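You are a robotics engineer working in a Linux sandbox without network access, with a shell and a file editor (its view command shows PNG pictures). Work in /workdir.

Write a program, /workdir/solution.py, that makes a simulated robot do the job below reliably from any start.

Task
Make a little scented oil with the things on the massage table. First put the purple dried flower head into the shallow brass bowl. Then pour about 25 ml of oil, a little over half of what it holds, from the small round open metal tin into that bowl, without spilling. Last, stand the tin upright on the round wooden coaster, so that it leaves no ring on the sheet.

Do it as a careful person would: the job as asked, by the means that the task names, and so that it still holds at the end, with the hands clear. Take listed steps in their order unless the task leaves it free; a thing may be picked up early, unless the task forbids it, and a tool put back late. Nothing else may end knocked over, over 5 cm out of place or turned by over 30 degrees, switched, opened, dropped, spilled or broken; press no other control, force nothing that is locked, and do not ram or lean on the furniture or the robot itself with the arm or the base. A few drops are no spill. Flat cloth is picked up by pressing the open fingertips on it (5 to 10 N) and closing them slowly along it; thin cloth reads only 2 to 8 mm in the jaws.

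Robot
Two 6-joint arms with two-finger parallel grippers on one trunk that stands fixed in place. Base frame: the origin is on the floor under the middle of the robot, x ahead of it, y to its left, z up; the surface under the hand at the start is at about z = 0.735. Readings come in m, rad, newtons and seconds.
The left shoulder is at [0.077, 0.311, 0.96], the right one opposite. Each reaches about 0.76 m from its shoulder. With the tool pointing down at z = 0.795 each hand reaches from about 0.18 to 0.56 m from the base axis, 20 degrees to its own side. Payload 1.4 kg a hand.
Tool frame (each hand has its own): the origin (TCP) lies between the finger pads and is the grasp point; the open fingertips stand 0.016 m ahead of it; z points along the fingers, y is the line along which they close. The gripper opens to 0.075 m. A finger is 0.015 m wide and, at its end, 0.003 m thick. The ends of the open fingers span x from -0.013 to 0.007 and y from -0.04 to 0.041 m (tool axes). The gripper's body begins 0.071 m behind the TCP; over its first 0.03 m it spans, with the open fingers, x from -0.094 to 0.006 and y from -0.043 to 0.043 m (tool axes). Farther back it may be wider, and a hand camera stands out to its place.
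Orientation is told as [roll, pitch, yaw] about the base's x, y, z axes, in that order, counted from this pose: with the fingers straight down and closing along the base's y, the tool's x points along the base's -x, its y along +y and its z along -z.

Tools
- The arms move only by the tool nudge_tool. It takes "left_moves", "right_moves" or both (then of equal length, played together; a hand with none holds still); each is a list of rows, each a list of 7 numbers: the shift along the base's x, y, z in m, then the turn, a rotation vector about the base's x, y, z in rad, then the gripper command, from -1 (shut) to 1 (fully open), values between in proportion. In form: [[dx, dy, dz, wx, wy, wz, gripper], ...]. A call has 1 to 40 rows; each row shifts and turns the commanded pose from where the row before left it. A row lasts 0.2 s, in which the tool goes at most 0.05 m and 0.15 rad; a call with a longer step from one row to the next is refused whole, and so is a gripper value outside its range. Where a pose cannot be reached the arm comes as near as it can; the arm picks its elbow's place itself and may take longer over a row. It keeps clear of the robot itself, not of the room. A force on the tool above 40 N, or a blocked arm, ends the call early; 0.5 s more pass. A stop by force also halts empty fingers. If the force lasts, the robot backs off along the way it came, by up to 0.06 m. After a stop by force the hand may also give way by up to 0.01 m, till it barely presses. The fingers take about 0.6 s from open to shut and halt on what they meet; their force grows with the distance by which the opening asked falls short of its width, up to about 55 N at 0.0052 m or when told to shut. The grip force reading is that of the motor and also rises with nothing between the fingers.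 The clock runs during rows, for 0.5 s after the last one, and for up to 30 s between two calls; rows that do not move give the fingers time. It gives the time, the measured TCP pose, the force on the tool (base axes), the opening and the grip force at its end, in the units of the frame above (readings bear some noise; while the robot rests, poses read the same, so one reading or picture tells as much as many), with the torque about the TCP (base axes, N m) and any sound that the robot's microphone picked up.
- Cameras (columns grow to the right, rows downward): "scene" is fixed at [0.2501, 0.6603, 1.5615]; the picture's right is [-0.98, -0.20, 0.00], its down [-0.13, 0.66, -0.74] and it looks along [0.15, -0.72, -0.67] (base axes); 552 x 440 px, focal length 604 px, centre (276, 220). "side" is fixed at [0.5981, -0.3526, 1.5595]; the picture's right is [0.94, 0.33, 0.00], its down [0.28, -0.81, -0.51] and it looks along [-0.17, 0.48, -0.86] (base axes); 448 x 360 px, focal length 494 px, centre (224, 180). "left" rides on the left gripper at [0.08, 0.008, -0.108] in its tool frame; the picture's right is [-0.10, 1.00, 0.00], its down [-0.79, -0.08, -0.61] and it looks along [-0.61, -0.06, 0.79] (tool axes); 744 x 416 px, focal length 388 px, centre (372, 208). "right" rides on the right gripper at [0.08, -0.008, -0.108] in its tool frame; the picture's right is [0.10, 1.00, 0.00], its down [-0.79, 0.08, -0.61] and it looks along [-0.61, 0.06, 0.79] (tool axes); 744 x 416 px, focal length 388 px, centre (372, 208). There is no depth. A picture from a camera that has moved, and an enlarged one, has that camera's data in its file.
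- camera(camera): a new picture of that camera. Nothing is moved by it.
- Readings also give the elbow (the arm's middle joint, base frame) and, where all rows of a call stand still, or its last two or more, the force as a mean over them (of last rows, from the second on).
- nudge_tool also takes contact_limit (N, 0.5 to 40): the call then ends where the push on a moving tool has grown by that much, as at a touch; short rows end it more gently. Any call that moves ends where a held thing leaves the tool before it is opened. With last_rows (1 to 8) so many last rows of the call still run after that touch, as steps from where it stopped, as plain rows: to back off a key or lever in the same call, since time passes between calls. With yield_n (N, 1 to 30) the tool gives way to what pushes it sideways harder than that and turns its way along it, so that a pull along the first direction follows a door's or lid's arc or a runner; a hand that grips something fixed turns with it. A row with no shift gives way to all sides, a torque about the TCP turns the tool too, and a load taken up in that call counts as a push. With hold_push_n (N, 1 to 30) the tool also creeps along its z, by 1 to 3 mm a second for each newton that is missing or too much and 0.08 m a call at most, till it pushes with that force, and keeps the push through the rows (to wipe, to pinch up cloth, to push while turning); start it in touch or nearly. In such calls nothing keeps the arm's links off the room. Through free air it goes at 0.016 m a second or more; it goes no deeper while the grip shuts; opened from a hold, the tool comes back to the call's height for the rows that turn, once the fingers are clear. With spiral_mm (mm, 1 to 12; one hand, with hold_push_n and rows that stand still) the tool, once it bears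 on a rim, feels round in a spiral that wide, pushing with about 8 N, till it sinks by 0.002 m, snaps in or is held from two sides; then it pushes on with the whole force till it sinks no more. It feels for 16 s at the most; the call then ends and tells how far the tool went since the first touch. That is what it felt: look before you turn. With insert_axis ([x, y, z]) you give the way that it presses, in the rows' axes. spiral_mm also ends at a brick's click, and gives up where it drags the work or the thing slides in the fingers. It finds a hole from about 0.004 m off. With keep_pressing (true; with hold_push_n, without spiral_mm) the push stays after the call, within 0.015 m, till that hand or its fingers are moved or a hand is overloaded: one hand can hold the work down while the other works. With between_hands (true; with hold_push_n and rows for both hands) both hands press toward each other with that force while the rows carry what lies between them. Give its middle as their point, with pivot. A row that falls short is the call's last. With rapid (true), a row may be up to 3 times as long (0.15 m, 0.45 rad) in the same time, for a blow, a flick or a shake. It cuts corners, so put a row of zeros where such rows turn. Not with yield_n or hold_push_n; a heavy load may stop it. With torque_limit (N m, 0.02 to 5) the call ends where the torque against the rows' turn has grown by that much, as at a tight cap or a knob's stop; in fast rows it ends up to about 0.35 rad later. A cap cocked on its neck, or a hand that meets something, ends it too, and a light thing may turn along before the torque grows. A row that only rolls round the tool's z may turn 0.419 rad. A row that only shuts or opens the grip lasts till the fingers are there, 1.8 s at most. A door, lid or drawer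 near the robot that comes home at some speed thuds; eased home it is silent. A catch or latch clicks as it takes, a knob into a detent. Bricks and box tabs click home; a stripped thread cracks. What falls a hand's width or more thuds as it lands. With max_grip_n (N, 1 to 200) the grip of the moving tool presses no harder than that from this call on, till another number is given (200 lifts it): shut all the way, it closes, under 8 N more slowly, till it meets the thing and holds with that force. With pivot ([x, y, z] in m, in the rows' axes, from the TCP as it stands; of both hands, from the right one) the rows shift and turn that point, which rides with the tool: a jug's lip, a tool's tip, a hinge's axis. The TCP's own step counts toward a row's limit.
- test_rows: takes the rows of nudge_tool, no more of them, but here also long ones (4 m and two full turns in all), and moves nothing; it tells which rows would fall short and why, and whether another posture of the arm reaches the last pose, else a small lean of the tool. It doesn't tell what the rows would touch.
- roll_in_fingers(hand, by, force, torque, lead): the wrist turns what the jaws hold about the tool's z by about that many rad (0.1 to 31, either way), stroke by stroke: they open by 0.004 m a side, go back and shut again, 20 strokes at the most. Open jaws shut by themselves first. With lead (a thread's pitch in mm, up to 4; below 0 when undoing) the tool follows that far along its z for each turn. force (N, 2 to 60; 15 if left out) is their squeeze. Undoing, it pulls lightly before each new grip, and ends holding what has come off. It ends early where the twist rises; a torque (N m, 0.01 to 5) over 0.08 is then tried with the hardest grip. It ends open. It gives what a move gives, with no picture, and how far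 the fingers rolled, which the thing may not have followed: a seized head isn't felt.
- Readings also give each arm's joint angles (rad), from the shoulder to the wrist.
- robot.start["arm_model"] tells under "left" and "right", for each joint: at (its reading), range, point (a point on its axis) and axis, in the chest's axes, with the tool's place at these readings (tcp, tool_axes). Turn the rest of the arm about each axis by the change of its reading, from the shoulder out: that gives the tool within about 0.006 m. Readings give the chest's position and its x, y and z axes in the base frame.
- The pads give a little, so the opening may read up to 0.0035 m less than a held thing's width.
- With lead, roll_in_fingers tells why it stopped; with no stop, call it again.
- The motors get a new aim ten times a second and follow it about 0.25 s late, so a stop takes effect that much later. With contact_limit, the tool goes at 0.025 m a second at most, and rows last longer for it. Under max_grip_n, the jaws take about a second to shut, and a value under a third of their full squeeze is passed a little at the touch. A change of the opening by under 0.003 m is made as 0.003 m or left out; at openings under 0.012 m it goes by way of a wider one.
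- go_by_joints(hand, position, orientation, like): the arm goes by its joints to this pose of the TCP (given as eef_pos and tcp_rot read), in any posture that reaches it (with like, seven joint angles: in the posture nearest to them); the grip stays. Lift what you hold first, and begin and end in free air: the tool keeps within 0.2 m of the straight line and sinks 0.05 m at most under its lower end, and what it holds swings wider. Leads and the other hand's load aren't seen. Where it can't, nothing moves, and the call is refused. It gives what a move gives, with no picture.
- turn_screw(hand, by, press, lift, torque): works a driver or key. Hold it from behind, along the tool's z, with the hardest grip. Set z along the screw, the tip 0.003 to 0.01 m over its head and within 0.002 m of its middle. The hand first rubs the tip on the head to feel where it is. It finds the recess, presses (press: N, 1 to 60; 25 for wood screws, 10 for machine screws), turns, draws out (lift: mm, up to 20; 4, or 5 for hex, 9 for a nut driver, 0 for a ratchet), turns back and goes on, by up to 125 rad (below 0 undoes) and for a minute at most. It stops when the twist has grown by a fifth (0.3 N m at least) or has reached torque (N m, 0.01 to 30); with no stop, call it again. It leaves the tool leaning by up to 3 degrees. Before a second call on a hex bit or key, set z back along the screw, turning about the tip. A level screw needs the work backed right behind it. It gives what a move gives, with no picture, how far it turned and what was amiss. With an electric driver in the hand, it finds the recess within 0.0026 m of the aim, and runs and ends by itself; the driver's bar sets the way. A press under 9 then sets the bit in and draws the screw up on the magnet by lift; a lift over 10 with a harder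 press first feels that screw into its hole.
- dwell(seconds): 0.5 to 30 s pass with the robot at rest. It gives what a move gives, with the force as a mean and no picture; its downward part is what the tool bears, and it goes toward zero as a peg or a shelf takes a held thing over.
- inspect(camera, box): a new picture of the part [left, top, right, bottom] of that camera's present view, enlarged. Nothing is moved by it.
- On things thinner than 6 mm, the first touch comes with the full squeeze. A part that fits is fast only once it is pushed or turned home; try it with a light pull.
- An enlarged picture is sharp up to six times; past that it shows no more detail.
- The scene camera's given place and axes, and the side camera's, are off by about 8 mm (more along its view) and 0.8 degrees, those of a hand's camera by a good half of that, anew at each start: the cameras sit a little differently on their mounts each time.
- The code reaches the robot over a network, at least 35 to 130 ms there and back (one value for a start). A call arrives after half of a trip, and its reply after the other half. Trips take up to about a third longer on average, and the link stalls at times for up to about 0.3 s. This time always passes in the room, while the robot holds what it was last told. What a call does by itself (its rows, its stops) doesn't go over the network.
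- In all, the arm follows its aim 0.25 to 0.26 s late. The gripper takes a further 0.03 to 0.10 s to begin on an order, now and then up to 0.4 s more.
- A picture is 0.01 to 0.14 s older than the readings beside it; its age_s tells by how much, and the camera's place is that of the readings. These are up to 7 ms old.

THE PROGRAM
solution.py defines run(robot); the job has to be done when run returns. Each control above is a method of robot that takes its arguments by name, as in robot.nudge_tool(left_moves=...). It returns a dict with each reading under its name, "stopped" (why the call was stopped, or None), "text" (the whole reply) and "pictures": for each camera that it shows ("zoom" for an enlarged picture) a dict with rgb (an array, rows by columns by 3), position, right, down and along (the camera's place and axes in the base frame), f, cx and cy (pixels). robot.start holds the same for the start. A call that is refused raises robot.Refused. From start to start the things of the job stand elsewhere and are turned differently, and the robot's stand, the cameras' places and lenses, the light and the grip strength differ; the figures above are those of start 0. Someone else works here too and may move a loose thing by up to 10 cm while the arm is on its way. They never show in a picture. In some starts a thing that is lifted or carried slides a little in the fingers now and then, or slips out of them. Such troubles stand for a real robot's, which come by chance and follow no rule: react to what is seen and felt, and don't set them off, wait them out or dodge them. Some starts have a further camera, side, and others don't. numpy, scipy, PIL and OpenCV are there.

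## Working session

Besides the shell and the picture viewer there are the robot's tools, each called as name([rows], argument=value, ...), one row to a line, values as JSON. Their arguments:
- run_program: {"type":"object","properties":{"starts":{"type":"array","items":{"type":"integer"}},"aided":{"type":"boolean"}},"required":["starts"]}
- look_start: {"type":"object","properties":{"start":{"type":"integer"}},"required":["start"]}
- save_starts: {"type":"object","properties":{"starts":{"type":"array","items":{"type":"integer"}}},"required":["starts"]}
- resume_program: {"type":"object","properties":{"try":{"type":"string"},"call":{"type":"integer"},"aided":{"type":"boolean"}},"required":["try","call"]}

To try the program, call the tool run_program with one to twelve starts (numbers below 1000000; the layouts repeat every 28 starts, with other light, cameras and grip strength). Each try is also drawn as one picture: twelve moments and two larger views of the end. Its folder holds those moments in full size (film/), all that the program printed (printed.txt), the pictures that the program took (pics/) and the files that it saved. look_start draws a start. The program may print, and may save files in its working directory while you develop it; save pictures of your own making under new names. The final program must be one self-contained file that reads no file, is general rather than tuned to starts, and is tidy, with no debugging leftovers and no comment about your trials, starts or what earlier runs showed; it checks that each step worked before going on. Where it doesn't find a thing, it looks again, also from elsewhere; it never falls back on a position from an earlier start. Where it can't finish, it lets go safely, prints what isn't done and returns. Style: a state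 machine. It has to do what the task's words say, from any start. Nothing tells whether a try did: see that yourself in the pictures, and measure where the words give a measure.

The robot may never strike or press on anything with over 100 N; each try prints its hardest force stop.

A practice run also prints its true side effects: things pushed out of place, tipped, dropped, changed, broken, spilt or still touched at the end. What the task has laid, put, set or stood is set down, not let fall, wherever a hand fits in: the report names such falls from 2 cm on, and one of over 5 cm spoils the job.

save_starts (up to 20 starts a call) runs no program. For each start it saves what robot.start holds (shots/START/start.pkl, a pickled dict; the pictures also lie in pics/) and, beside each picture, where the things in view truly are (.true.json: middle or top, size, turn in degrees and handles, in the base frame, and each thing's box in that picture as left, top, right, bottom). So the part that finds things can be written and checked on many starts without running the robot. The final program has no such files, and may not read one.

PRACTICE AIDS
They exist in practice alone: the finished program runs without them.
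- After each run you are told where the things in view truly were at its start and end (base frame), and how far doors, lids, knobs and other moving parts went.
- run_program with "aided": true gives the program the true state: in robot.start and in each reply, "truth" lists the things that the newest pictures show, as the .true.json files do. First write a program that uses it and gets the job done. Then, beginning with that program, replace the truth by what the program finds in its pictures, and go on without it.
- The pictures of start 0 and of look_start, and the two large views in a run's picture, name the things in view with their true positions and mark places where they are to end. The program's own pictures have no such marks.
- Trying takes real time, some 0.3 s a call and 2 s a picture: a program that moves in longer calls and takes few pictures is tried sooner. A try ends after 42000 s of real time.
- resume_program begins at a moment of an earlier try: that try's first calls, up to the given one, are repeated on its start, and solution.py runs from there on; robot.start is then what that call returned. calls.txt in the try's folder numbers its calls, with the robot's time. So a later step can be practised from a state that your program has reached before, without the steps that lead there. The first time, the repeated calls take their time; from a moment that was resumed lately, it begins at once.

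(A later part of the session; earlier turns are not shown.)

```bash
cd /workdir && ls -la . src runs && wc -l src/* && cat src/a_geom.py
```

```text
.:
total 1412
drwxr-xr-x  7 agent agent   4096 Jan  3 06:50 .
drwxr-xr-x 22 root  root    4096 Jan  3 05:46 ..
-rw-r--r--  1 agent agent   2665 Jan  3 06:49 ba.py
-rw-r--r--  1 agent agent   1861 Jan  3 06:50 ba2.py
-rw-r--r--  1 agent agent   2570 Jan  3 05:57 base0.py
-rw-r--r--  1 agent agent   2180 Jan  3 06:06 col.py
-rw-r--r--  1 agent agent    511 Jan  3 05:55 crop.py
-rw-r--r--  1 agent agent   2277 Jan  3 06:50 fit2.py
-rw-r--r--  1 agent agent   1860 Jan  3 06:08 fitm.py
-rw-r--r--  1 agent agent    801 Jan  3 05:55 kin0.py
-rw-r--r--  1 agent agent 399613 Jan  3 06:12 m1.png
-rw-r--r--  1 agent agent 883217 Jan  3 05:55 m2.png
-rw-r--r--  1 agent agent    727 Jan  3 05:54 mont.py
drwxr-xr-x  2 agent agent   4096 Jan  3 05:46 pics
drwxr-xr-x  9 agent agent   4096 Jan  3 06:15 runs
-rw-r--r--  1 agent agent   5764 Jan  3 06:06 sfm.py
drwxr-xr-x 20 agent agent   4096 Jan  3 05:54 shots
-rw-r--r--  1 agent agent  28116 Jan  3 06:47 sol.py
-rw-r--r--  1 agent agent  33264 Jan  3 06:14 solution.py
drwxr-xr-x  2 agent agent   4096 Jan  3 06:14 src
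drwxr-xr-x  3 agent agent   4096 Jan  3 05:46 start0
-rw-r--r--  1 agent agent    715 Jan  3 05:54 summ.py
-rw-r--r--  1 agent agent   1258 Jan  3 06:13 t1.py
-rw-r--r--  1 agent agent   1390 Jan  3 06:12 tips.py
-rw-r--r--  1 agent agent   3657 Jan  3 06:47 tracks.py
-rw-r--r--  1 agent agent   1617 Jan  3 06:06 vis0.py

runs:
total 36
drwxr-xr-x 9 agent agent 4096 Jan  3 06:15 .
drwxr-xr-x 7 agent agent 4096 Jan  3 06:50 ..
drwxr-xr-x 4 agent agent 4096 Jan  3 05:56 002_start4
drwxr-xr-x 4 agent agent 4096 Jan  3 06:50 003_start12
drwxr-xr-x 4 agent agent 4096 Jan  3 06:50 003_start2
drwxr-xr-x 4 agent agent 4096 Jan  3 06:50 003_start3
drwxr-xr-x 4 agent agent 4096 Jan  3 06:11 004_start9
drwxr-xr-x 4 agent agent 4096 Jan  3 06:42 005_start4
drwxr-xr-x 4 agent agent 4096 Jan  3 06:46 005_start9

src:
total 44
drwxr-xr-x 2 agent agent 4096 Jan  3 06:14 .
drwxr-xr-x 7 agent agent 4096 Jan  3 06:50 ..
-rw-r--r-- 1 agent agent 6994 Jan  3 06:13 a_geom.py
-rw-r--r-- 1 agent agent 8203 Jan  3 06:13 b_vision.py
-rw-r--r-- 1 agent agent 6406 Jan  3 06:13 d_world.py
-rw-r--r-- 1 agent agent 6513 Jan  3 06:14 e_arm.py
  175 src/a_geom.py
  170 src/b_vision.py
  132 src/d_world.py
  150 src/e_arm.py
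  627 total
"""Scented oil: flower head into the brass bowl, 25 ml of oil after it, tin onto the coaster.

The arms' readings are a few degrees off, more than an open tin forgives, so every picture
also refines a model of those errors, and all poses below are true poses in the base frame.
"""
from collections import namedtuple

import cv2
import numpy as np
from scipy.optimize import brentq
from scipy.spatial.transform import Rotation

POUR_ML = 25.0
SHEET_Z = 0.735
TRAVEL_HEIGHT = 0.115
FULL_OPENING = 0.075
HANDS = ("left", "right")
UP = np.array([0.0, 0.0, 1.0])

TIN_OUTER, TIN_INNER, TIN_HEIGHT, TIN_DEPTH = 0.0298, 0.0273, 0.026, 0.0235
BOWL_FLOOR = 0.004

# A round thing: its extent, the height of its reference point over the sheet, the outline of
# its coloured part as (radius, height) about that point, and how uncertain that outline is.
Shape = namedtuple("Shape", "radius height middle outline roughness")
SHAPES = {
    "flower": Shape(0.013, 0.020, 0.010,
                    ((.005, -.0102), (.010, -.0075), (.0126, -.003),
                     (.0126, .003), (.010, .0075), (.005, .0102)), 0.0008),
    "bowl": Shape(0.060, 0.052, 0.026,
                  ((.036, -.026), (.050, -.020), (.0562, -.010),
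                   (.0594, .004), (.0592, .016), (.0565, .026)), 0.0006),
    "coaster": Shape(0.031, 0.018, 0.009, ((.0306, -.008), (.0306, .0088)), 0.0005),
    "tin": Shape(0.030, TIN_HEIGHT, TIN_HEIGHT / 2, ((.025, .009),), 0.003),
    "stone": Shape(0.021, 0.022, 0.011, ((.010, -.008), (.017, .0), (.010, .010)), 0.003),
}
NEEDED = ("flower", "bowl", "tin", "coaster")


# ---------------------------------------------------------------- geometry

FINGERS_DOWN = np.diag([-1.0, 1.0, -1.0])


def unit(v):
    return v / np.linalg.norm(v, axis=-1, keepdims=True)


def turn(vector):
    """Rotation matrices for rotation vectors."""
    vector = np.asarray(vector, float)
    return Rotation.from_rotvec(vector.reshape(-1, 3)).as_matrix().reshape(vector.shape + (3,))


def turn_about(axis, angle):
    return turn(np.multiply.outer(angle, np.eye(3)[axis]))


def turn_vector(matrix):
    return Rotation.from_matrix(matrix).as_rotvec()


def apply(matrix, vector):
    return (matrix @ np.asarray(vector, float)[..., None])[..., 0]


def angle_between(a, b):
    return np.arctan2(np.linalg.norm(np.cross(a, b), axis=-1), np.sum(a * b, axis=-1))


def aligning(a, b):
    """The least rotation that takes the unit vector a to b."""
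    return turn(np.cross(a, b) / np.sinc(angle_between(a, b) / np.pi))


def level_vector(yaw):
    return np.stack([np.cos(yaw), np.sin(yaw), np.zeros_like(yaw)], axis=-1)


def tool_axes(yaw, lean):
    """Jaws level, fingers leaning out of the vertical toward the heading yaw."""
    return turn_about(2, yaw) @ turn_about(1, -np.asarray(lean)) @ FINGERS_DOWN


def heading(axes):
    return np.arctan2(-axes[..., 0, 1], axes[..., 1, 1])


def grid(*values):
    return [g.ravel() for g in np.meshgrid(*values, indexing="ij")]


class Linkage:
    """Closed-form kinematics of one arm; angles count as on the right arm."""

    AXES = ((2, 1), (1, 1), (1, 1), (1, 1), (0, -1), (2, -1))
    ZERO = np.array([0, 0, np.pi / 2, np.pi / 2, np.pi / 2, 0])
    LINKS = np.array([[.02, 0, 0], [0, 0, .264], [.245, 0, .06], [0, 0, -.074], [0, 0, 0],
                      [-.044, 0, -.1663]])
    STRETCHED = np.arctan2(.06, .245)
    LOW = np.array([-2.58, -1.53, STRETCHED + 0.1, -1.53, 0.04, -2.05])
    HIGH = np.array([2.58, 2.05, 3.05, 1.52, 3.10, 2.05])
    MASSES = np.array([0, 1.0, 0.9, 0.45, 0, 1.1])

    def __init__(self, hand, start):
        self.mirror = 1 if hand == "right" else -1
        foot = start["arm_model"][hand]["point"][0]
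        self.base = np.array(start["chest position"]) + [foot[0], foot[1], 0]

    def angles(self, reading):
        signs = np.array([self.mirror, 1, 1, 1, self.mirror, self.mirror])
        return self.ZERO + signs * (np.delete(reading, 2) - self.ZERO)

    def azimuth(self, point):
        return np.arctan2(point[..., 1] - self.base[1], point[..., 0] - self.base[0])

    def forward(self, q):
        """TCP, tool axes, and the point and axis of every joint."""
        point, frame, points, axes = self.base, np.eye(3), [], []
        for (axis, sign), angle, link in zip(self.AXES, q - self.ZERO, self.LINKS):
            points.append(point)
            axes.append(sign * frame[:, axis])
            frame = frame @ turn_about(axis, sign * angle)
            point = point + frame @ link
        return point, frame @ FINGERS_DOWN, np.array(points), np.array(axes)

    def inverse(self, tcp, axes):
        """Joint angles for tool poses; out of reach the arm comes out stretched."""
        frame = axes @ FINGERS_DOWN
        wrist = tcp - apply(frame, self.LINKS[5])
        yaw = self.azimuth(wrist)
        back = turn_about(2, -yaw)
        m, w = back @ frame, apply(back, wrist - self.base) - self.LINKS[0]
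        pitch = np.arctan2(m[..., 0, 2], m[..., 2, 2])
        w = w - apply(turn_about(1, pitch), self.LINKS[3])
        upper, fore = np.linalg.norm(self.LINKS[1:3], axis=1)
        cosine = (np.sum(w * w, axis=-1) - upper ** 2 - fore ** 2) / (2 * upper * fore)
        bend = np.arccos(np.clip(cosine, -1, 1))
        shoulder = (np.arctan2(w[..., 0], w[..., 2])
                    - np.arctan2(fore * np.sin(bend), upper + fore * np.cos(bend)))
        elbow = bend + self.STRETCHED
        return np.stack([yaw, shoulder, elbow, pitch - shoulder - elbow + np.pi,
                         np.pi / 2 + np.arcsin(np.clip(m[..., 1, 2], -1, 1)),
                         -np.arctan2(m[..., 1, 0], m[..., 1, 1])], axis=-1)

    def margin(self, tcp, axes):
        """How far the nearest joint is from its end, in rad."""
        q = self.inverse(tcp, axes)
        return np.minimum(q - self.LOW, self.HIGH - q).min(axis=-1)

    def gravity_torque(self, q):
        tcp, _, points, axes = self.forward(q)
        centres = (points + np.vstack([points[1:], tcp])) / 2
        moments = [self.MASSES[j:] @ (centres[j:] - points[j]) for j in range(6)]
        return np.sum(np.cross(moments, -9.81 * UP) * axes, axis=1)


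def finger_points(opening, side):
    """Points on the edges of one wedge-shaped finger, in the tool frame."""
    s, back, outer = grid(np.linspace(0, 1, 7), (0, 1), (0, 1))
    return np.stack([0.007 - back * (0.012 + 0.03 * s + 0.04 * s ** 3),
                     side * (opening / 2 + outer * (0.003 + 0.03 * s)),
                     0.016 - 0.08 * s], axis=1)


def hand_parts(opening):
    """The convex parts of a hand as point sets in the tool frame."""
    boxes = [((-.094, -.044, .006), (-.05, 0, .05), (-.064, -.1)),
             ((-.11, -.015), (-.035, .035), (-.1, -.24)),
             ((.0, .025, .05, .075), (-.012, .012), (-.112, -.128)),
             ((.075, .099), (-.02, 0, .02), (-.106, -.126))]
    return ([finger_points(opening, side) for side in (-1, 1)]
            + [np.stack(grid(*box), axis=1) for box in boxes])
```

```bash
cd /workdir && cat src/b_vision.py src/d_world.py
```

```text
# ---------------------------------------------------------------- pictures

Blob = namedtuple("Blob", "hull place fullness")


class View:
    """One picture. place and axes are the best estimate of where its camera truly was."""

    def __init__(self, camera, picture, joints=None):
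        self.camera, self.joints = camera, joints
        self.f = picture["f"]
        self.centre = np.array([picture["cx"], picture["cy"]]) - 0.5
        self.size = np.array(picture["rgb"].shape[1::-1])
        u, _, v = np.linalg.svd(np.stack([picture[k] for k in ("right", "down", "along")], 1))
        self.place = self.read_place = np.array(picture["position"], float)
        self.axes = self.read_axes = u @ v
        self.hidden = np.zeros(picture["rgb"].shape[:2], np.uint8)
        self.colour = self._against_sheet(picture["rgb"])

    def _against_sheet(self, rgb):
        """Log redness, yellowness and lightness, each counted from those of the sheet."""
        r, g, b = cv2.split(np.log(cv2.GaussianBlur(rgb.astype(np.float32), (0, 0), 0.8) + 4))
        colour = cv2.merge([r - g, g - b, g])
        pixels = np.stack(grid(np.arange(0, self.size[0], 4), np.arange(0, self.size[1], 4)), 1)
        samples = colour[pixels[:, 1], pixels[:, 0]]
        pale = (np.abs(samples[:, :2] - 0.06) < 0.17).all(axis=1)
        near = np.linalg.norm((self.on_plane(pixels, SHEET_Z)[:, :2] - [.5, 0]) / [.35, .7], axis=1)
        for chosen in (pale & (near < 1) & (samples[:, 2] > 4.3), pale):
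            if chosen.sum() > 200:
                samples = samples[chosen]
                break
        lit = samples[:, 2] > np.percentile(samples[:, 2], 90) - 0.45
        return colour - np.median(samples[lit], axis=0)

    def pixel(self, local):
        return self.centre + self.f * local[..., :2] / np.maximum(local[..., 2:], 1e-3)

    def local(self, points):
        return (points - self.place) @ self.axes

    def project(self, points):
        return self.pixel(self.local(points))

    def on_plane(self, pixels, z):
        flat = (pixels - self.centre) / self.f
        rays = np.concatenate([flat, np.ones_like(flat[..., :1])], axis=-1) @ self.axes.T
        return self.place + rays * (z - self.place[2]) / np.minimum(rays[..., 2:], -1e-3)

    def shows(self, pixels, border=2):
        """Whether pixels lie in the picture and are not covered by the robot."""
        inside = ((pixels >= border) & (pixels < self.size - 1 - border)).all(axis=-1)
        return inside & (sample(self.hidden, pixels) == 0)

    def hide(self, points):
        local = self.local(points)
        local = local[local[:, 2] > 0.02]
        if len(local) > 2:
            cv2.fillConvexPoly(self.hidden, cv2.convexHull(self.pixel(local).astype(np.int32)), 1)


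def sample(image, pixels):
    """Image values at pixels given in an array of any shape."""
    flat = pixels.reshape(-1, 2).astype(np.float32)
    rows = np.resize(flat, (len(flat) // 1024 + 1, 1024, 2))
    values = cv2.remap(image, rows, None, cv2.INTER_LINEAR, borderMode=cv2.BORDER_REPLICATE)
    return values.reshape((-1,) + image.shape[2:])[:len(flat)].reshape(
        pixels.shape[:-1] + image.shape[2:])


def coloured_like(kind, colour):
    red, yellow, light = np.moveaxis(colour, -1, 0)
    if kind == "flower":
        return (red - yellow > 0.2) & (yellow < -0.04) & (red > 0.04)
    if kind == "coaster":
        return (red - 0.45 * yellow > 0.045) & (red + yellow > 0.17) & (red - yellow < 0.13)
    if kind == "bowl":
        return (yellow > 0.13) & (red - 0.45 * yellow < 0.02)
    if kind == "tin":
        return (yellow - red > 0.16) & (red - 0.45 * yellow < -0.04)
    if kind == "stone":
        return (red + 0.06 * light < -0.035) & (light > -0.2) & (yellow < 0.02)
    return (np.abs(red) < 0.12) & (np.abs(yellow) < 0.12) & (light > -0.7)


def outline_points(kind):
    around = level_vector(np.linspace(0, 2 * np.pi, 24, endpoint=False))
    return np.vstack([radius * around + height * UP for radius, height in SHAPES[kind].outline])


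def hull_area(pixels):
    return cv2.contourArea(cv2.convexHull(pixels.astype(np.float32)))


def patches(view, kind):
    """Convex outlines of the compact patches that have the thing's colour."""
    mask = coloured_like(kind, view.colour).astype(np.uint8)
    mask = cv2.morphologyEx(mask, cv2.MORPH_OPEN, np.ones((3, 3), np.uint8))
    contours, _ = cv2.findContours(mask, cv2.RETR_LIST, cv2.CHAIN_APPROX_SIMPLE)
    return [cv2.convexHull(c)[:, 0].astype(float) for c in contours
            if -cv2.contourArea(c, oriented=True) > max(20, 0.6 * hull_area(c))]


def find_blobs(view, kind, z):
    """Patches with the thing's colour and size that lie on the sheet, the best one first."""
    shape, blobs = SHAPES[kind], []
    for hull in patches(view, kind):
        place = view.on_plane((hull.min(axis=0) + hull.max(axis=0)) / 2, z)
        if not (0.12 < place[0] < 0.9 and abs(place[1]) < 0.75):
            continue
        model = outline_points(kind)
        expected = view.project(place + model)
        fullness = hull_area(hull) / max(hull_area(expected), 1)
        length = np.max(np.ptp(hull, axis=0) / np.ptp(expected, axis=0))
        around = view.project(place + model * (shape.radius + 0.02) / model[:, 0].max())
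        around = cv2.convexHull(around.astype(np.float32))[:, 0]
        around = around[view.shows(around)]
        if (0.35 < fullness < 1.6 and length < 1.45 and len(around) > 7
                and coloured_like("sheet", sample(view.colour, around)).mean() > 0.5):
            blobs.append(Blob(hull, place, fullness))
    return sorted(blobs, key=lambda blob: abs(np.log(blob.fullness)))


def fit_outline(view, kind, hull, guess, backdrops=("sheet",)):
    """A thing's middle in camera axes, with its covariance, from the free tangents of its patch."""
    directions = level_vector(np.linspace(0, 2 * np.pi, 48, endpoint=False))[:, :2]
    reach = directions @ hull.T
    touch = hull[reach.argmax(axis=1)]
    behind = sample(view.colour, touch + 4 * directions)
    free = np.any([coloured_like(name, behind) for name in backdrops], axis=0)
    free &= view.shows(touch + directions)
    if free.sum() < 18:
        return None
    offsets = (reach.max(axis=1) + 0.3 - directions @ view.centre) / view.f
    normals = unit(np.column_stack([directions, -offsets]))[free]
    support = (normals @ (outline_points(kind) @ view.axes).T).max(axis=1)
    start = view.local(guess)
    noise = np.hypot(SHAPES[kind].roughness, 0.7 * start[2] / view.f)
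    design = np.column_stack([normals, np.ones(len(normals))]) / noise
    misses = -(normals @ start + support) / noise
    prior = np.diag(1 / np.array([0.1, 0.1, 0.1, noise]) ** 2)
    weights = np.ones(len(normals))
    for scale in (8, 4, 2, 1.5, 1.5, 1.5):
        covariance = np.linalg.inv(design.T * (weights / 6) @ design + prior)
        step = covariance @ design.T @ (weights / 6 * misses)
        weights = 1 / (1 + ((misses - design @ step) / scale) ** 2) ** 2
    if (weights > 0.3).sum() < max(16, 0.65 * len(weights)):
        return None
    return start + step[:3], covariance[:3, :3]


def find_fingertips(lightest, expected):
    """Pixels of the two open fingertips in the lightest of several pictures of a hand camera."""
    tips = []
    for column, row in expected.astype(int):
        left, top = column - 70, row - 70
        part = cv2.resize(np.exp(lightest[top:top + 140, left:left + 140]), None, fx=4, fy=4,
                          interpolation=cv2.INTER_CUBIC)
        dark = part < (np.percentile(part, 2) + np.percentile(part, 60)) / 2
        count, labels, stats, _ = cv2.connectedComponentsWithStats(dark.astype(np.uint8))
        rooted = [i for i in range(1, count) if stats[i, 1] > 0 and (labels[-1] == i).any()]
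        if not rooted:
            return None
        finger = max(rooted, key=lambda i: stats[i, 4])
        end = stats[finger, 1]
        across = np.nonzero(labels[end:end + 16] == finger)[1].mean() + 0.5
        tips.append([left + across / 4 - 0.5, top + end / 4 - 0.5])
    span = np.diff(tips, axis=0)[0] - np.diff(expected, axis=0)[0]
    return np.array(tips) if abs(span[0]) < 60 and abs(span[1]) < 10 else None


# ---------------------------------------------------------------- what is where

Sighting = namedtuple("Sighting", "view kind slot local covariance")
FINGERTIPS = np.array([[0.006, -0.0395, 0.0155], [0.006, 0.0395, 0.0155]])


def cross_matrix(v):
    return np.cross(np.eye(3), v)


class World:
    """Least-squares estimate of the things' places and of the errors of arms and cameras."""

    def __init__(self, linkages, cameras):
        self.linkages = linkages
        self.prior, self.spread, self.state = np.zeros(0), np.zeros(0), np.zeros(0)
        self.covariance = np.zeros((0, 0))
        self.sheet = self._unknowns([SHEET_Z], [0.003])
        self.offsets = {h: self._unknowns(np.zeros(6), np.radians([.7, 1, 1.2, 2.5, 2.2, 3.5]))
                        for h in HANDS}
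        self.sag = {h: self._unknowns(np.radians([0, .05, .1, .45, .5, 0]),
                                      np.radians([.01, .05, .1, .25, .5, .5])) for h in HANDS}
        self.mounts = {c: self._unknowns(np.zeros(6), (0.55 if c in HANDS else 1.0)
                                         * np.array([.008, .008, .016, .012, .012, .012]))
                       for c in cameras}
        self.slots, self.sightings, self.fingertips = {}, [], {}

    def _unknowns(self, mean, spread):
        slot = slice(len(self.state), len(self.state) + len(mean))
        self.prior, self.state = np.append(self.prior, mean), np.append(self.state, mean)
        self.spread = np.append(self.spread, spread)
        self.covariance = np.pad(self.covariance, (0, len(mean)))
        self.covariance[slot, slot] = np.diag(np.square(spread))
        return slot

    @property
    def sheet_z(self):
        return self.state[self.sheet][0]

    def place(self, kind, slot=None):
        return np.append(self.state[slot or self.slots[kind]], self.sheet_z + SHAPES[kind].middle)

    def knows(self, kind):
        return kind in self.slots

    def forget(self, kind):
        self.slots.pop(kind, None)

    def expect(self, kind, place):
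        self.slots[kind] = self._unknowns(place[:2], [0.1, 0.1])

    def joint_error(self, hand, q):
        torque = self.linkages[hand].gravity_torque(q)
        return self.state[self.offsets[hand]] + self.state[self.sag[hand]] * torque

    def camera_pose(self, camera, joints, place, axes):
        """True place and axes of a camera, and how its shift and turn vary with the unknowns."""
        slope = np.zeros((6, len(self.state)))
        if camera in HANDS:
            linkage = self.linkages[camera]
            read_tcp, read_tool, _, _ = linkage.forward(joints)
            tcp, tool, points, hinges = linkage.forward(joints + self.joint_error(camera, joints))
            place, axes = tcp + tool @ read_tool.T @ (place - read_tcp), tool @ read_tool.T @ axes
            motion = np.hstack([np.cross(hinges, place - points), hinges]).T
            slope[:, self.offsets[camera]] = motion
            slope[:, self.sag[camera]] = motion * linkage.gravity_torque(joints)
        mount = self.state[self.mounts[camera]]
        slope[:, self.mounts[camera]] = np.kron(np.eye(2), axes)
        return place + axes @ mount[:3], axes @ turn(mount[3:]), slope

    def correct(self, view):
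        view.place, view.axes, slope = self.camera_pose(view.camera, view.joints,
                                                        view.read_place, view.read_axes)
        return slope

    def sight_slope(self, kind, slot, place, axes, camera_slope):
        """How a thing's position in camera axes varies with the unknowns."""
        slope = cross_matrix(self.place(kind, slot) - place) @ camera_slope[3:] - camera_slope[:3]
        slope[:2, slot] += np.eye(2)
        slope[2, self.sheet] += 1
        return axes.T @ slope

    def add(self, view, kind, local, covariance):
        """Takes in one sighting; a thing that is not where it was gets a new place."""
        play = np.hypot(0.0006, 0.0015 * local[2]) if view.camera in HANDS else 0.0004
        covariance = covariance + play ** 2 * np.eye(3)
        before = self.slots.get(kind)
        if not before or self._surprise(view, kind, local, covariance) > 5:
            self.expect(kind, view.place + view.axes @ local)
            if self._surprise(view, kind, local, covariance) > 4:
                self.forget(kind)
                if before:
                    self.slots[kind] = before
                return False
        self.sightings.append(Sighting(view, kind, self.slots[kind], local, covariance))
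        self.solve()
        return True

    def _surprise(self, view, kind, local, covariance):
        camera_slope = self.correct(view)
        slope = self.sight_slope(kind, self.slots[kind], view.place, view.axes, camera_slope)
        miss = local - view.local(self.place(kind))
        return np.sqrt(miss @ np.linalg.solve(covariance + slope @ self.covariance @ slope.T, miss))

    def _equations(self):
        """Slope, miss and covariance of every measurement."""
        slopes = {view: self.correct(view) for view in {s.view for s in self.sightings}}
        for view, kind, slot, local, covariance in self.sightings:
            yield (self.sight_slope(kind, slot, view.place, view.axes, slopes[view]),
                   local - view.local(self.place(kind, slot)), covariance)
        for hand, tips in self.fingertips.items():
            mount = self.state[self.mounts[hand]]
            for nominal, seen in zip(*tips):
                tip = (nominal - mount[:3]) @ turn(mount[3:])
                flatten = np.column_stack([np.eye(2), -tip[:2] / tip[2]]) / tip[2]
                slope = np.zeros((2, len(self.state)))
                slope[:, self.mounts[hand]] = flatten @ np.hstack([-np.eye(3), cross_matrix(tip)])
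                yield slope, seen - tip[:2] / tip[2], 0.002 ** 2 * np.eye(2)

    def solve(self):
        for tolerance in (100, 3):
            information = np.diag(self.spread ** -2)
            pull = information @ (self.prior - self.state)
            for slope, miss, covariance in self._equations():
                weight = np.linalg.inv(covariance)
                weight /= np.sqrt(1 + miss @ weight @ miss / tolerance ** 2)
                information += slope.T @ weight @ slope
                pull += slope.T @ weight @ miss
            self.covariance = np.linalg.inv(information)
            self.state = self.state + self.covariance @ pull
```

```bash
cd /workdir && cat src/e_arm.py; echo ------; sed -n '/^def run/,$p' solution.py
```

```text
# ---------------------------------------------------------------- arms

class Setback(Exception):
    """A step did not work out; the message says what was seen or felt."""


def eased(count):
    """Shares of a move at the ends of its rows, with a soft start and stop."""
    s = np.arange(1, count + 1) / count
    return s - np.sin(2 * np.pi * s) / (2 * np.pi)


class Arm:
    """Moves one hand to true poses, making up for reading errors and joint friction."""

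    FRICTION = np.array([.004, .009, .006, .005, .005, .005])

    def __init__(self, robot, hand, world, readings):
        self.robot, self.hand, self.world, self.readings = robot, hand, world, readings
        self.linkage = world.linkages[hand]
        self.grip = 1.0
        self._restart_from_reading()

    @property
    def joints(self):
        return self.linkage.angles(self.readings[self.hand + "_joint angles"])

    @property
    def opening(self):
        return self.readings[self.hand + "_grip_width"]

    def read_pose(self):
        rotation = Rotation.from_euler("xyz", self.readings[self.hand + "_tcp_rot"])
        return np.array(self.readings[self.hand + "_eef_pos"]), rotation.as_matrix() @ FINGERS_DOWN

    def posture(self, joints=None):
        joints = self.joints if joints is None else joints
        return self.linkage.forward(joints + self.world.joint_error(self.hand, joints))

    def pose(self):
        return self.posture()[:2]

    def aim(self):
        return self.posture(self.aimed_joints)[:2]

    def _restart_from_reading(self):
        self.command, self.aimed_joints, self.trim = self.read_pose(), self.joints, np.zeros(6)

    def _row(self):
        """The row that takes the command to the aimed joints plus their trim."""
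        tcp, axes, _, _ = self.linkage.forward(
            np.clip(self.aimed_joints + self.trim, Linkage.LOW, Linkage.HIGH))
        step = np.append(tcp - self.command[0], turn_vector(axes @ self.command[1].T))
        self.command = tcp, axes
        return step.tolist() + [self.grip]

    def _send(self, rows, **options):
        try:
            reply = self.robot.nudge_tool(**{self.hand + "_moves": rows}, **options)
        except self.robot.Refused as refusal:
            self._restart_from_reading()
            raise Setback(f"a move was refused: {refusal}") from refusal
        self.readings.update(reply)
        short = [f"{key}: {reply[key]}" for key in reply if "out of reach" in key]
        if reply["stopped"] or short:
            self._restart_from_reading()
            raise Setback(f"the {self.hand} arm stopped: {reply['stopped'] or short[0]}")

    def follow(self, poses):
        """Goes through true poses, one row each."""
        rows = []
        for tcp, axes in poses:
            joints = self.linkage.inverse(tcp, axes)
            joints = joints - self.world.joint_error(self.hand, joints)
            change, self.aimed_joints = joints - self.aimed_joints, joints
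            self.trim += ((self.FRICTION * np.sign(change) - self.trim)
                          * np.minimum(1, np.abs(change) / 0.03))
            rows.append(self._row())
        self._send(rows)

    def move(self, tcp, axes, speed=0.09, keep_high=False):
        """Swings round the shoulder to a pose; a tilt that both ends share is kept throughout."""
        def polar(point, frame):
            azimuth, yaw = self.linkage.azimuth(point), heading(frame)
            aside = (yaw - azimuth + np.pi) % (2 * np.pi) - np.pi
            radius = np.linalg.norm((point - self.linkage.base)[:2])
            return np.array([radius, azimuth, point[2], azimuth + aside]), turn_about(2, -yaw) @ frame

        origin = self.aim()
        (first, tilt), (last, last_tilt) = polar(*origin), polar(tcp, axes)
        tipping = turn_vector(last_tilt @ tilt.T)
        length = max(np.linalg.norm(tcp - origin[0]),
                     0.3 * np.hypot(np.linalg.norm(tipping), last[3] - first[3]))
        count = int(np.ceil(length / speed / 0.2)) + 4
        legs = int(np.ceil(count / 40))
        for leg in range(legs):
            poses = []
            for s in (leg + eased(count // legs)) / legs:
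                radius, azimuth, z, yaw = first + s * (last - first)
                z += keep_high * abs(last[2] - first[2]) * s * (1 - s)
                point = self.linkage.base + radius * level_vector(azimuth)
                poses.append((np.append(point[:2], z), turn_about(2, yaw) @ turn(s * tipping) @ tilt))
            self.follow(poses)

    def settle(self, tolerance=0.0012):
        """Leans the command against the joints' friction until the hand is at its aim."""
        for _ in range(8):
            (tcp, axes), (wanted_tcp, wanted_axes) = self.pose(), self.aim()
            if (np.linalg.norm(tcp - wanted_tcp) < tolerance
                    and np.linalg.norm(turn_vector(axes @ wanted_axes.T)) < 6 * tolerance):
                return
            self.trim += 0.8 * np.clip(self.aimed_joints - self.joints, -0.03, 0.03)
            self._send([self._row()])

    def rise(self, z, speed=0.05):
        tcp, axes = self.aim()
        if tcp[2] < z - 0.003:
            self.move(np.append(tcp[:2], z), axes, speed)

    def travel(self, tcp, axes, speed=0.09):
        """Goes to a pose over the top of everything on the sheet."""
        clear_z = self.world.sheet_z + TRAVEL_HEIGHT
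        self.rise(clear_z, speed / 2)
        self.move(np.append(tcp[:2], max(tcp[2], clear_z)), axes, speed, keep_high=True)
        if tcp[2] < clear_z:
            self.move(tcp, axes, speed / 2)

    def park(self):
        yaw = -0.8 * self.linkage.mirror
        tcp = self.linkage.base + 0.25 * level_vector(yaw) + 0.03 * UP
        if np.linalg.norm(self.aim()[0] - tcp) > 0.03:
            self.travel(tcp, tool_axes(yaw, 0.1))

    def set_opening(self, opening, rows=1):
        """Takes the jaws to an opening; more rows do it more gently."""
        openings = np.linspace(self.opening, opening, rows + 1)[1:]
        grips = np.clip(2 * openings / FULL_OPENING - 1, -1, 1).tolist()
        self.grip = grips[-1]
        self._send([[0.0] * 6 + [grip] for grip in grips + grips[-1:]])

    def squeeze(self, force):
        """Shuts the jaws with a bounded force and waits until they stand still."""
        self.grip = -1.0
        for _ in range(8):
            before = self.opening
            self._send([[0.0] * 6 + [self.grip]] * 3, max_grip_n=force)
            if abs(self.opening - before) < 0.0004:
                return


------
def run(robot):
    np.set_printoptions(precision=1,suppress=True,linewidth=200)
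    out=open('dev.txt','w');P=lambda *a:print(*a,file=out,flush=True)
    st=robot.start;rd=dict(st);W=World({h:Linkage(h,st) for h in HANDS},st['pictures']);A={h:Arm(robot,h,W,rd) for h in HANDS};T={};light={};log=[]
    def tr(r): T.update({NAMES[t['name']]:t for t in r.get('truth',[]) if t['name'] in NAMES})
    tr(st);X=lambda k:np.array(T[k]['centre'])
    for k in NEEDED: W.expect(k,X(k))
    def look(c,kinds=('bowl','coaster','flower'),pic=None):
        if pic is None: r=robot.camera(camera=c);tr(r);pic=r['pictures'][c]
        v=View(c,pic,A[c].joints if c in HANDS else None);W.correct(v)
        if c in HANDS and A[c].opening>.074:
            light[c]=np.maximum(light.get(c,-9),v.colour[...,2]);p,R=A[c].read_pose();n=(p+FINGERTIPS@R.T-v.read_place)@v.read_axes
            t=find_fingertips(light[c],v.pixel(n))
            if t is not None: W.fingertips[c]=(n,(t-v.centre)/v.f)
        for k in kinds:
            for b in find_blobs(v,k,W.place(k)[2]):
                f=np.linalg.norm(b.place-W.place(k))<.12 and fit_outline(v,k,b.hull,b.place)
                if f and W.add(v,k,*f): break
        P(c,len(W.sightings),len(W.state),[(W.place(k)-X(k))*1e3 for k in kinds],np.degrees(W.state[W.offsets[c]]) if c in HANDS else '')
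        return v
    def zoom(v,tag,r=.045):
        l=v.local(X('tin'));u=v.pixel(l);e=v.f*r/l[2]
        try: z=robot.inspect(camera=v.camera,box=[int(max(0,u[0]-e)),int(max(0,u[1]-e)),int(min(v.size[0],u[0]+e)),int(min(v.size[1],u[1]+e))])
        except robot.Refused as e: P(e);return
        tr(z);log.append(dict(tag=tag,cam=v.camera,pic=z['pictures']['zoom'],place=v.place,axes=v.axes,truth=T['tin'],tool=A['right'].pose()))
    V={c:look(c,pic=p) for c,p in st['pictures'].items()}
    def calib(a,k):
        for dy,lean,dist,z in((0,.1,.12,.93),(.7,.2,.1,.88),(-.7,.2,.1,.88),(0,.45,.1,.86)):
            y=a.linkage.azimuth(X(k))+dy;p=X(k)-dist*level_vector(y);p[2]=z;a.travel(p,tool_axes(y,lean));v=look(a.hand)
            if a.hand=='right': zoom(v,'table')
    A['right'].park();a=A['left'];calib(a,'flower')
    f=W.place('flower');y=a.linkage.azimuth(f);R=tool_axes(y,.15);p=f-R@[0,0,.010]
    a.travel(p+.04*UP,R);a.set_opening(.05);look('left');a.settle();a.move(p+.006*UP,R,.03);a.settle();a.move(p,R,.03);a.settle();look('left',());a.squeeze(4);P('flower',a.opening,rd['left_grip_force'],T['flower'])
    a.rise(.85);look('left',());p,R=a.pose();P('in hand',R.T@(X('flower')-p)*1e3,a.opening)
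    b=W.place('bowl');y=a.linkage.azimuth(b);R=tool_axes(y,.35);a.travel(np.append(b[:2],.85),R);look('left',('bowl',));b=W.place('bowl')
    p=np.append(b[:2],W.sheet_z+.016)-R@[0,0,.01];a.move(p+.006*UP,R,.03);a.settle();a.move(p,R,.03);a.settle();look('left',());P(T['flower']);a.set_opening(.04,3);a.rise(.85);look('left',());P(T['flower']);a.set_opening(.075);a.park()
    a=A['right'];calib(a,'bowl');t=X('tin');y=a.linkage.azimuth(t)
    for lean,dist,z in((.2,.04,.82),(.3,.06,.81)):
        p=t-dist*level_vector(y);p[2]=z;a.travel(p,tool_axes(y,lean));zoom(look('right',('bowl','coaster')),'table',.036)
    c=X('coaster');yc=a.linkage.azimuth(c);lean=next((l for l in np.arange(.35,.88,.02) if a.linkage.margin(c+.025*UP,tool_axes(yc,l))>.2),.86);P('lean',lean)
    t=X('tin');R=tool_axes(y,lean);p=t+.006*UP-.004*level_vector(y)
    a.travel(p+.035*UP,R);a.settle();zoom(look('right',()),'hover');a.move(p+.006*UP,R,.02);a.settle();a.move(p,R,.02);a.settle();zoom(look('right',()),'low')
    P(T['tin'],rd['right_contact_force']);a.squeeze(6);a.squeeze(15);zoom(look('right',()),'grip');P('tin',a.opening,rd['right_grip_force'],T['tin'])
    p,R=a.pose();hold=R.T@(X('tin')-p);up=R.T@UP;P('hold',hold*1e3);a.rise(.85,.025)
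    b=W.place('bowl');yb=a.linkage.azimuth(b);lip=np.append(b[:2],W.sheet_z+.052+.038);d=level_vector(yb)
    def pp(th):
        R=tool_axes(yb,lean-th);Q=turn(np.cross(UP,d)*th);return lip-Q@(.028*d+.013*UP)-R@hold,R
    a.travel(*pp(0),.05);a.settle()
    o=A['left'];yo=o.linkage.azimuth(b);o.travel(np.append((b-.24*level_vector(yo))[:2],.96),tool_axes(yo,.2));vo=look('left',('coaster',))
    def rep(tag):
        zoom(look('right',()),tag);zoom(vo,tag,.05);zoom(V['scene'],tag,.07);p,R=a.pose();P(tag,rd['time'],round(np.degrees(angle_between(R@up,UP)),2),R.T@(X('tin')-p)*1e3,T['tin']['tilt'],[k for k in rd if k not in st])
    rep('carry');th=0
    for t1 in (14,18,22,0,26,0,31,0):
        a.follow([pp(np.radians(th+(t1-th)*s)) for s in eased(min(40,8+abs(t1-th)))]);th=t1;robot.dwell(seconds=4);rep(f'tilt{t1}')
    c=W.place('coaster');R=tool_axes(yc,lean);p=c+(.009+.013)*UP-R@hold
    a.travel(p+.012*UP,R,.05);a.settle();rep('over');a.move(p-.001*UP,R,.01);rep('down');P(T['tin']);a.set_opening(.075,4);a.rise(.85)
    p=X('tin')-.12*level_vector(yc);p[2]=.85;a.travel(p,tool_axes(yc,.4));zoom(look('right',()),'end',.036);P(T['tin'],T['coaster']);a.park()
    pickle.dump(log,open('tin.pkl','wb'))
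```

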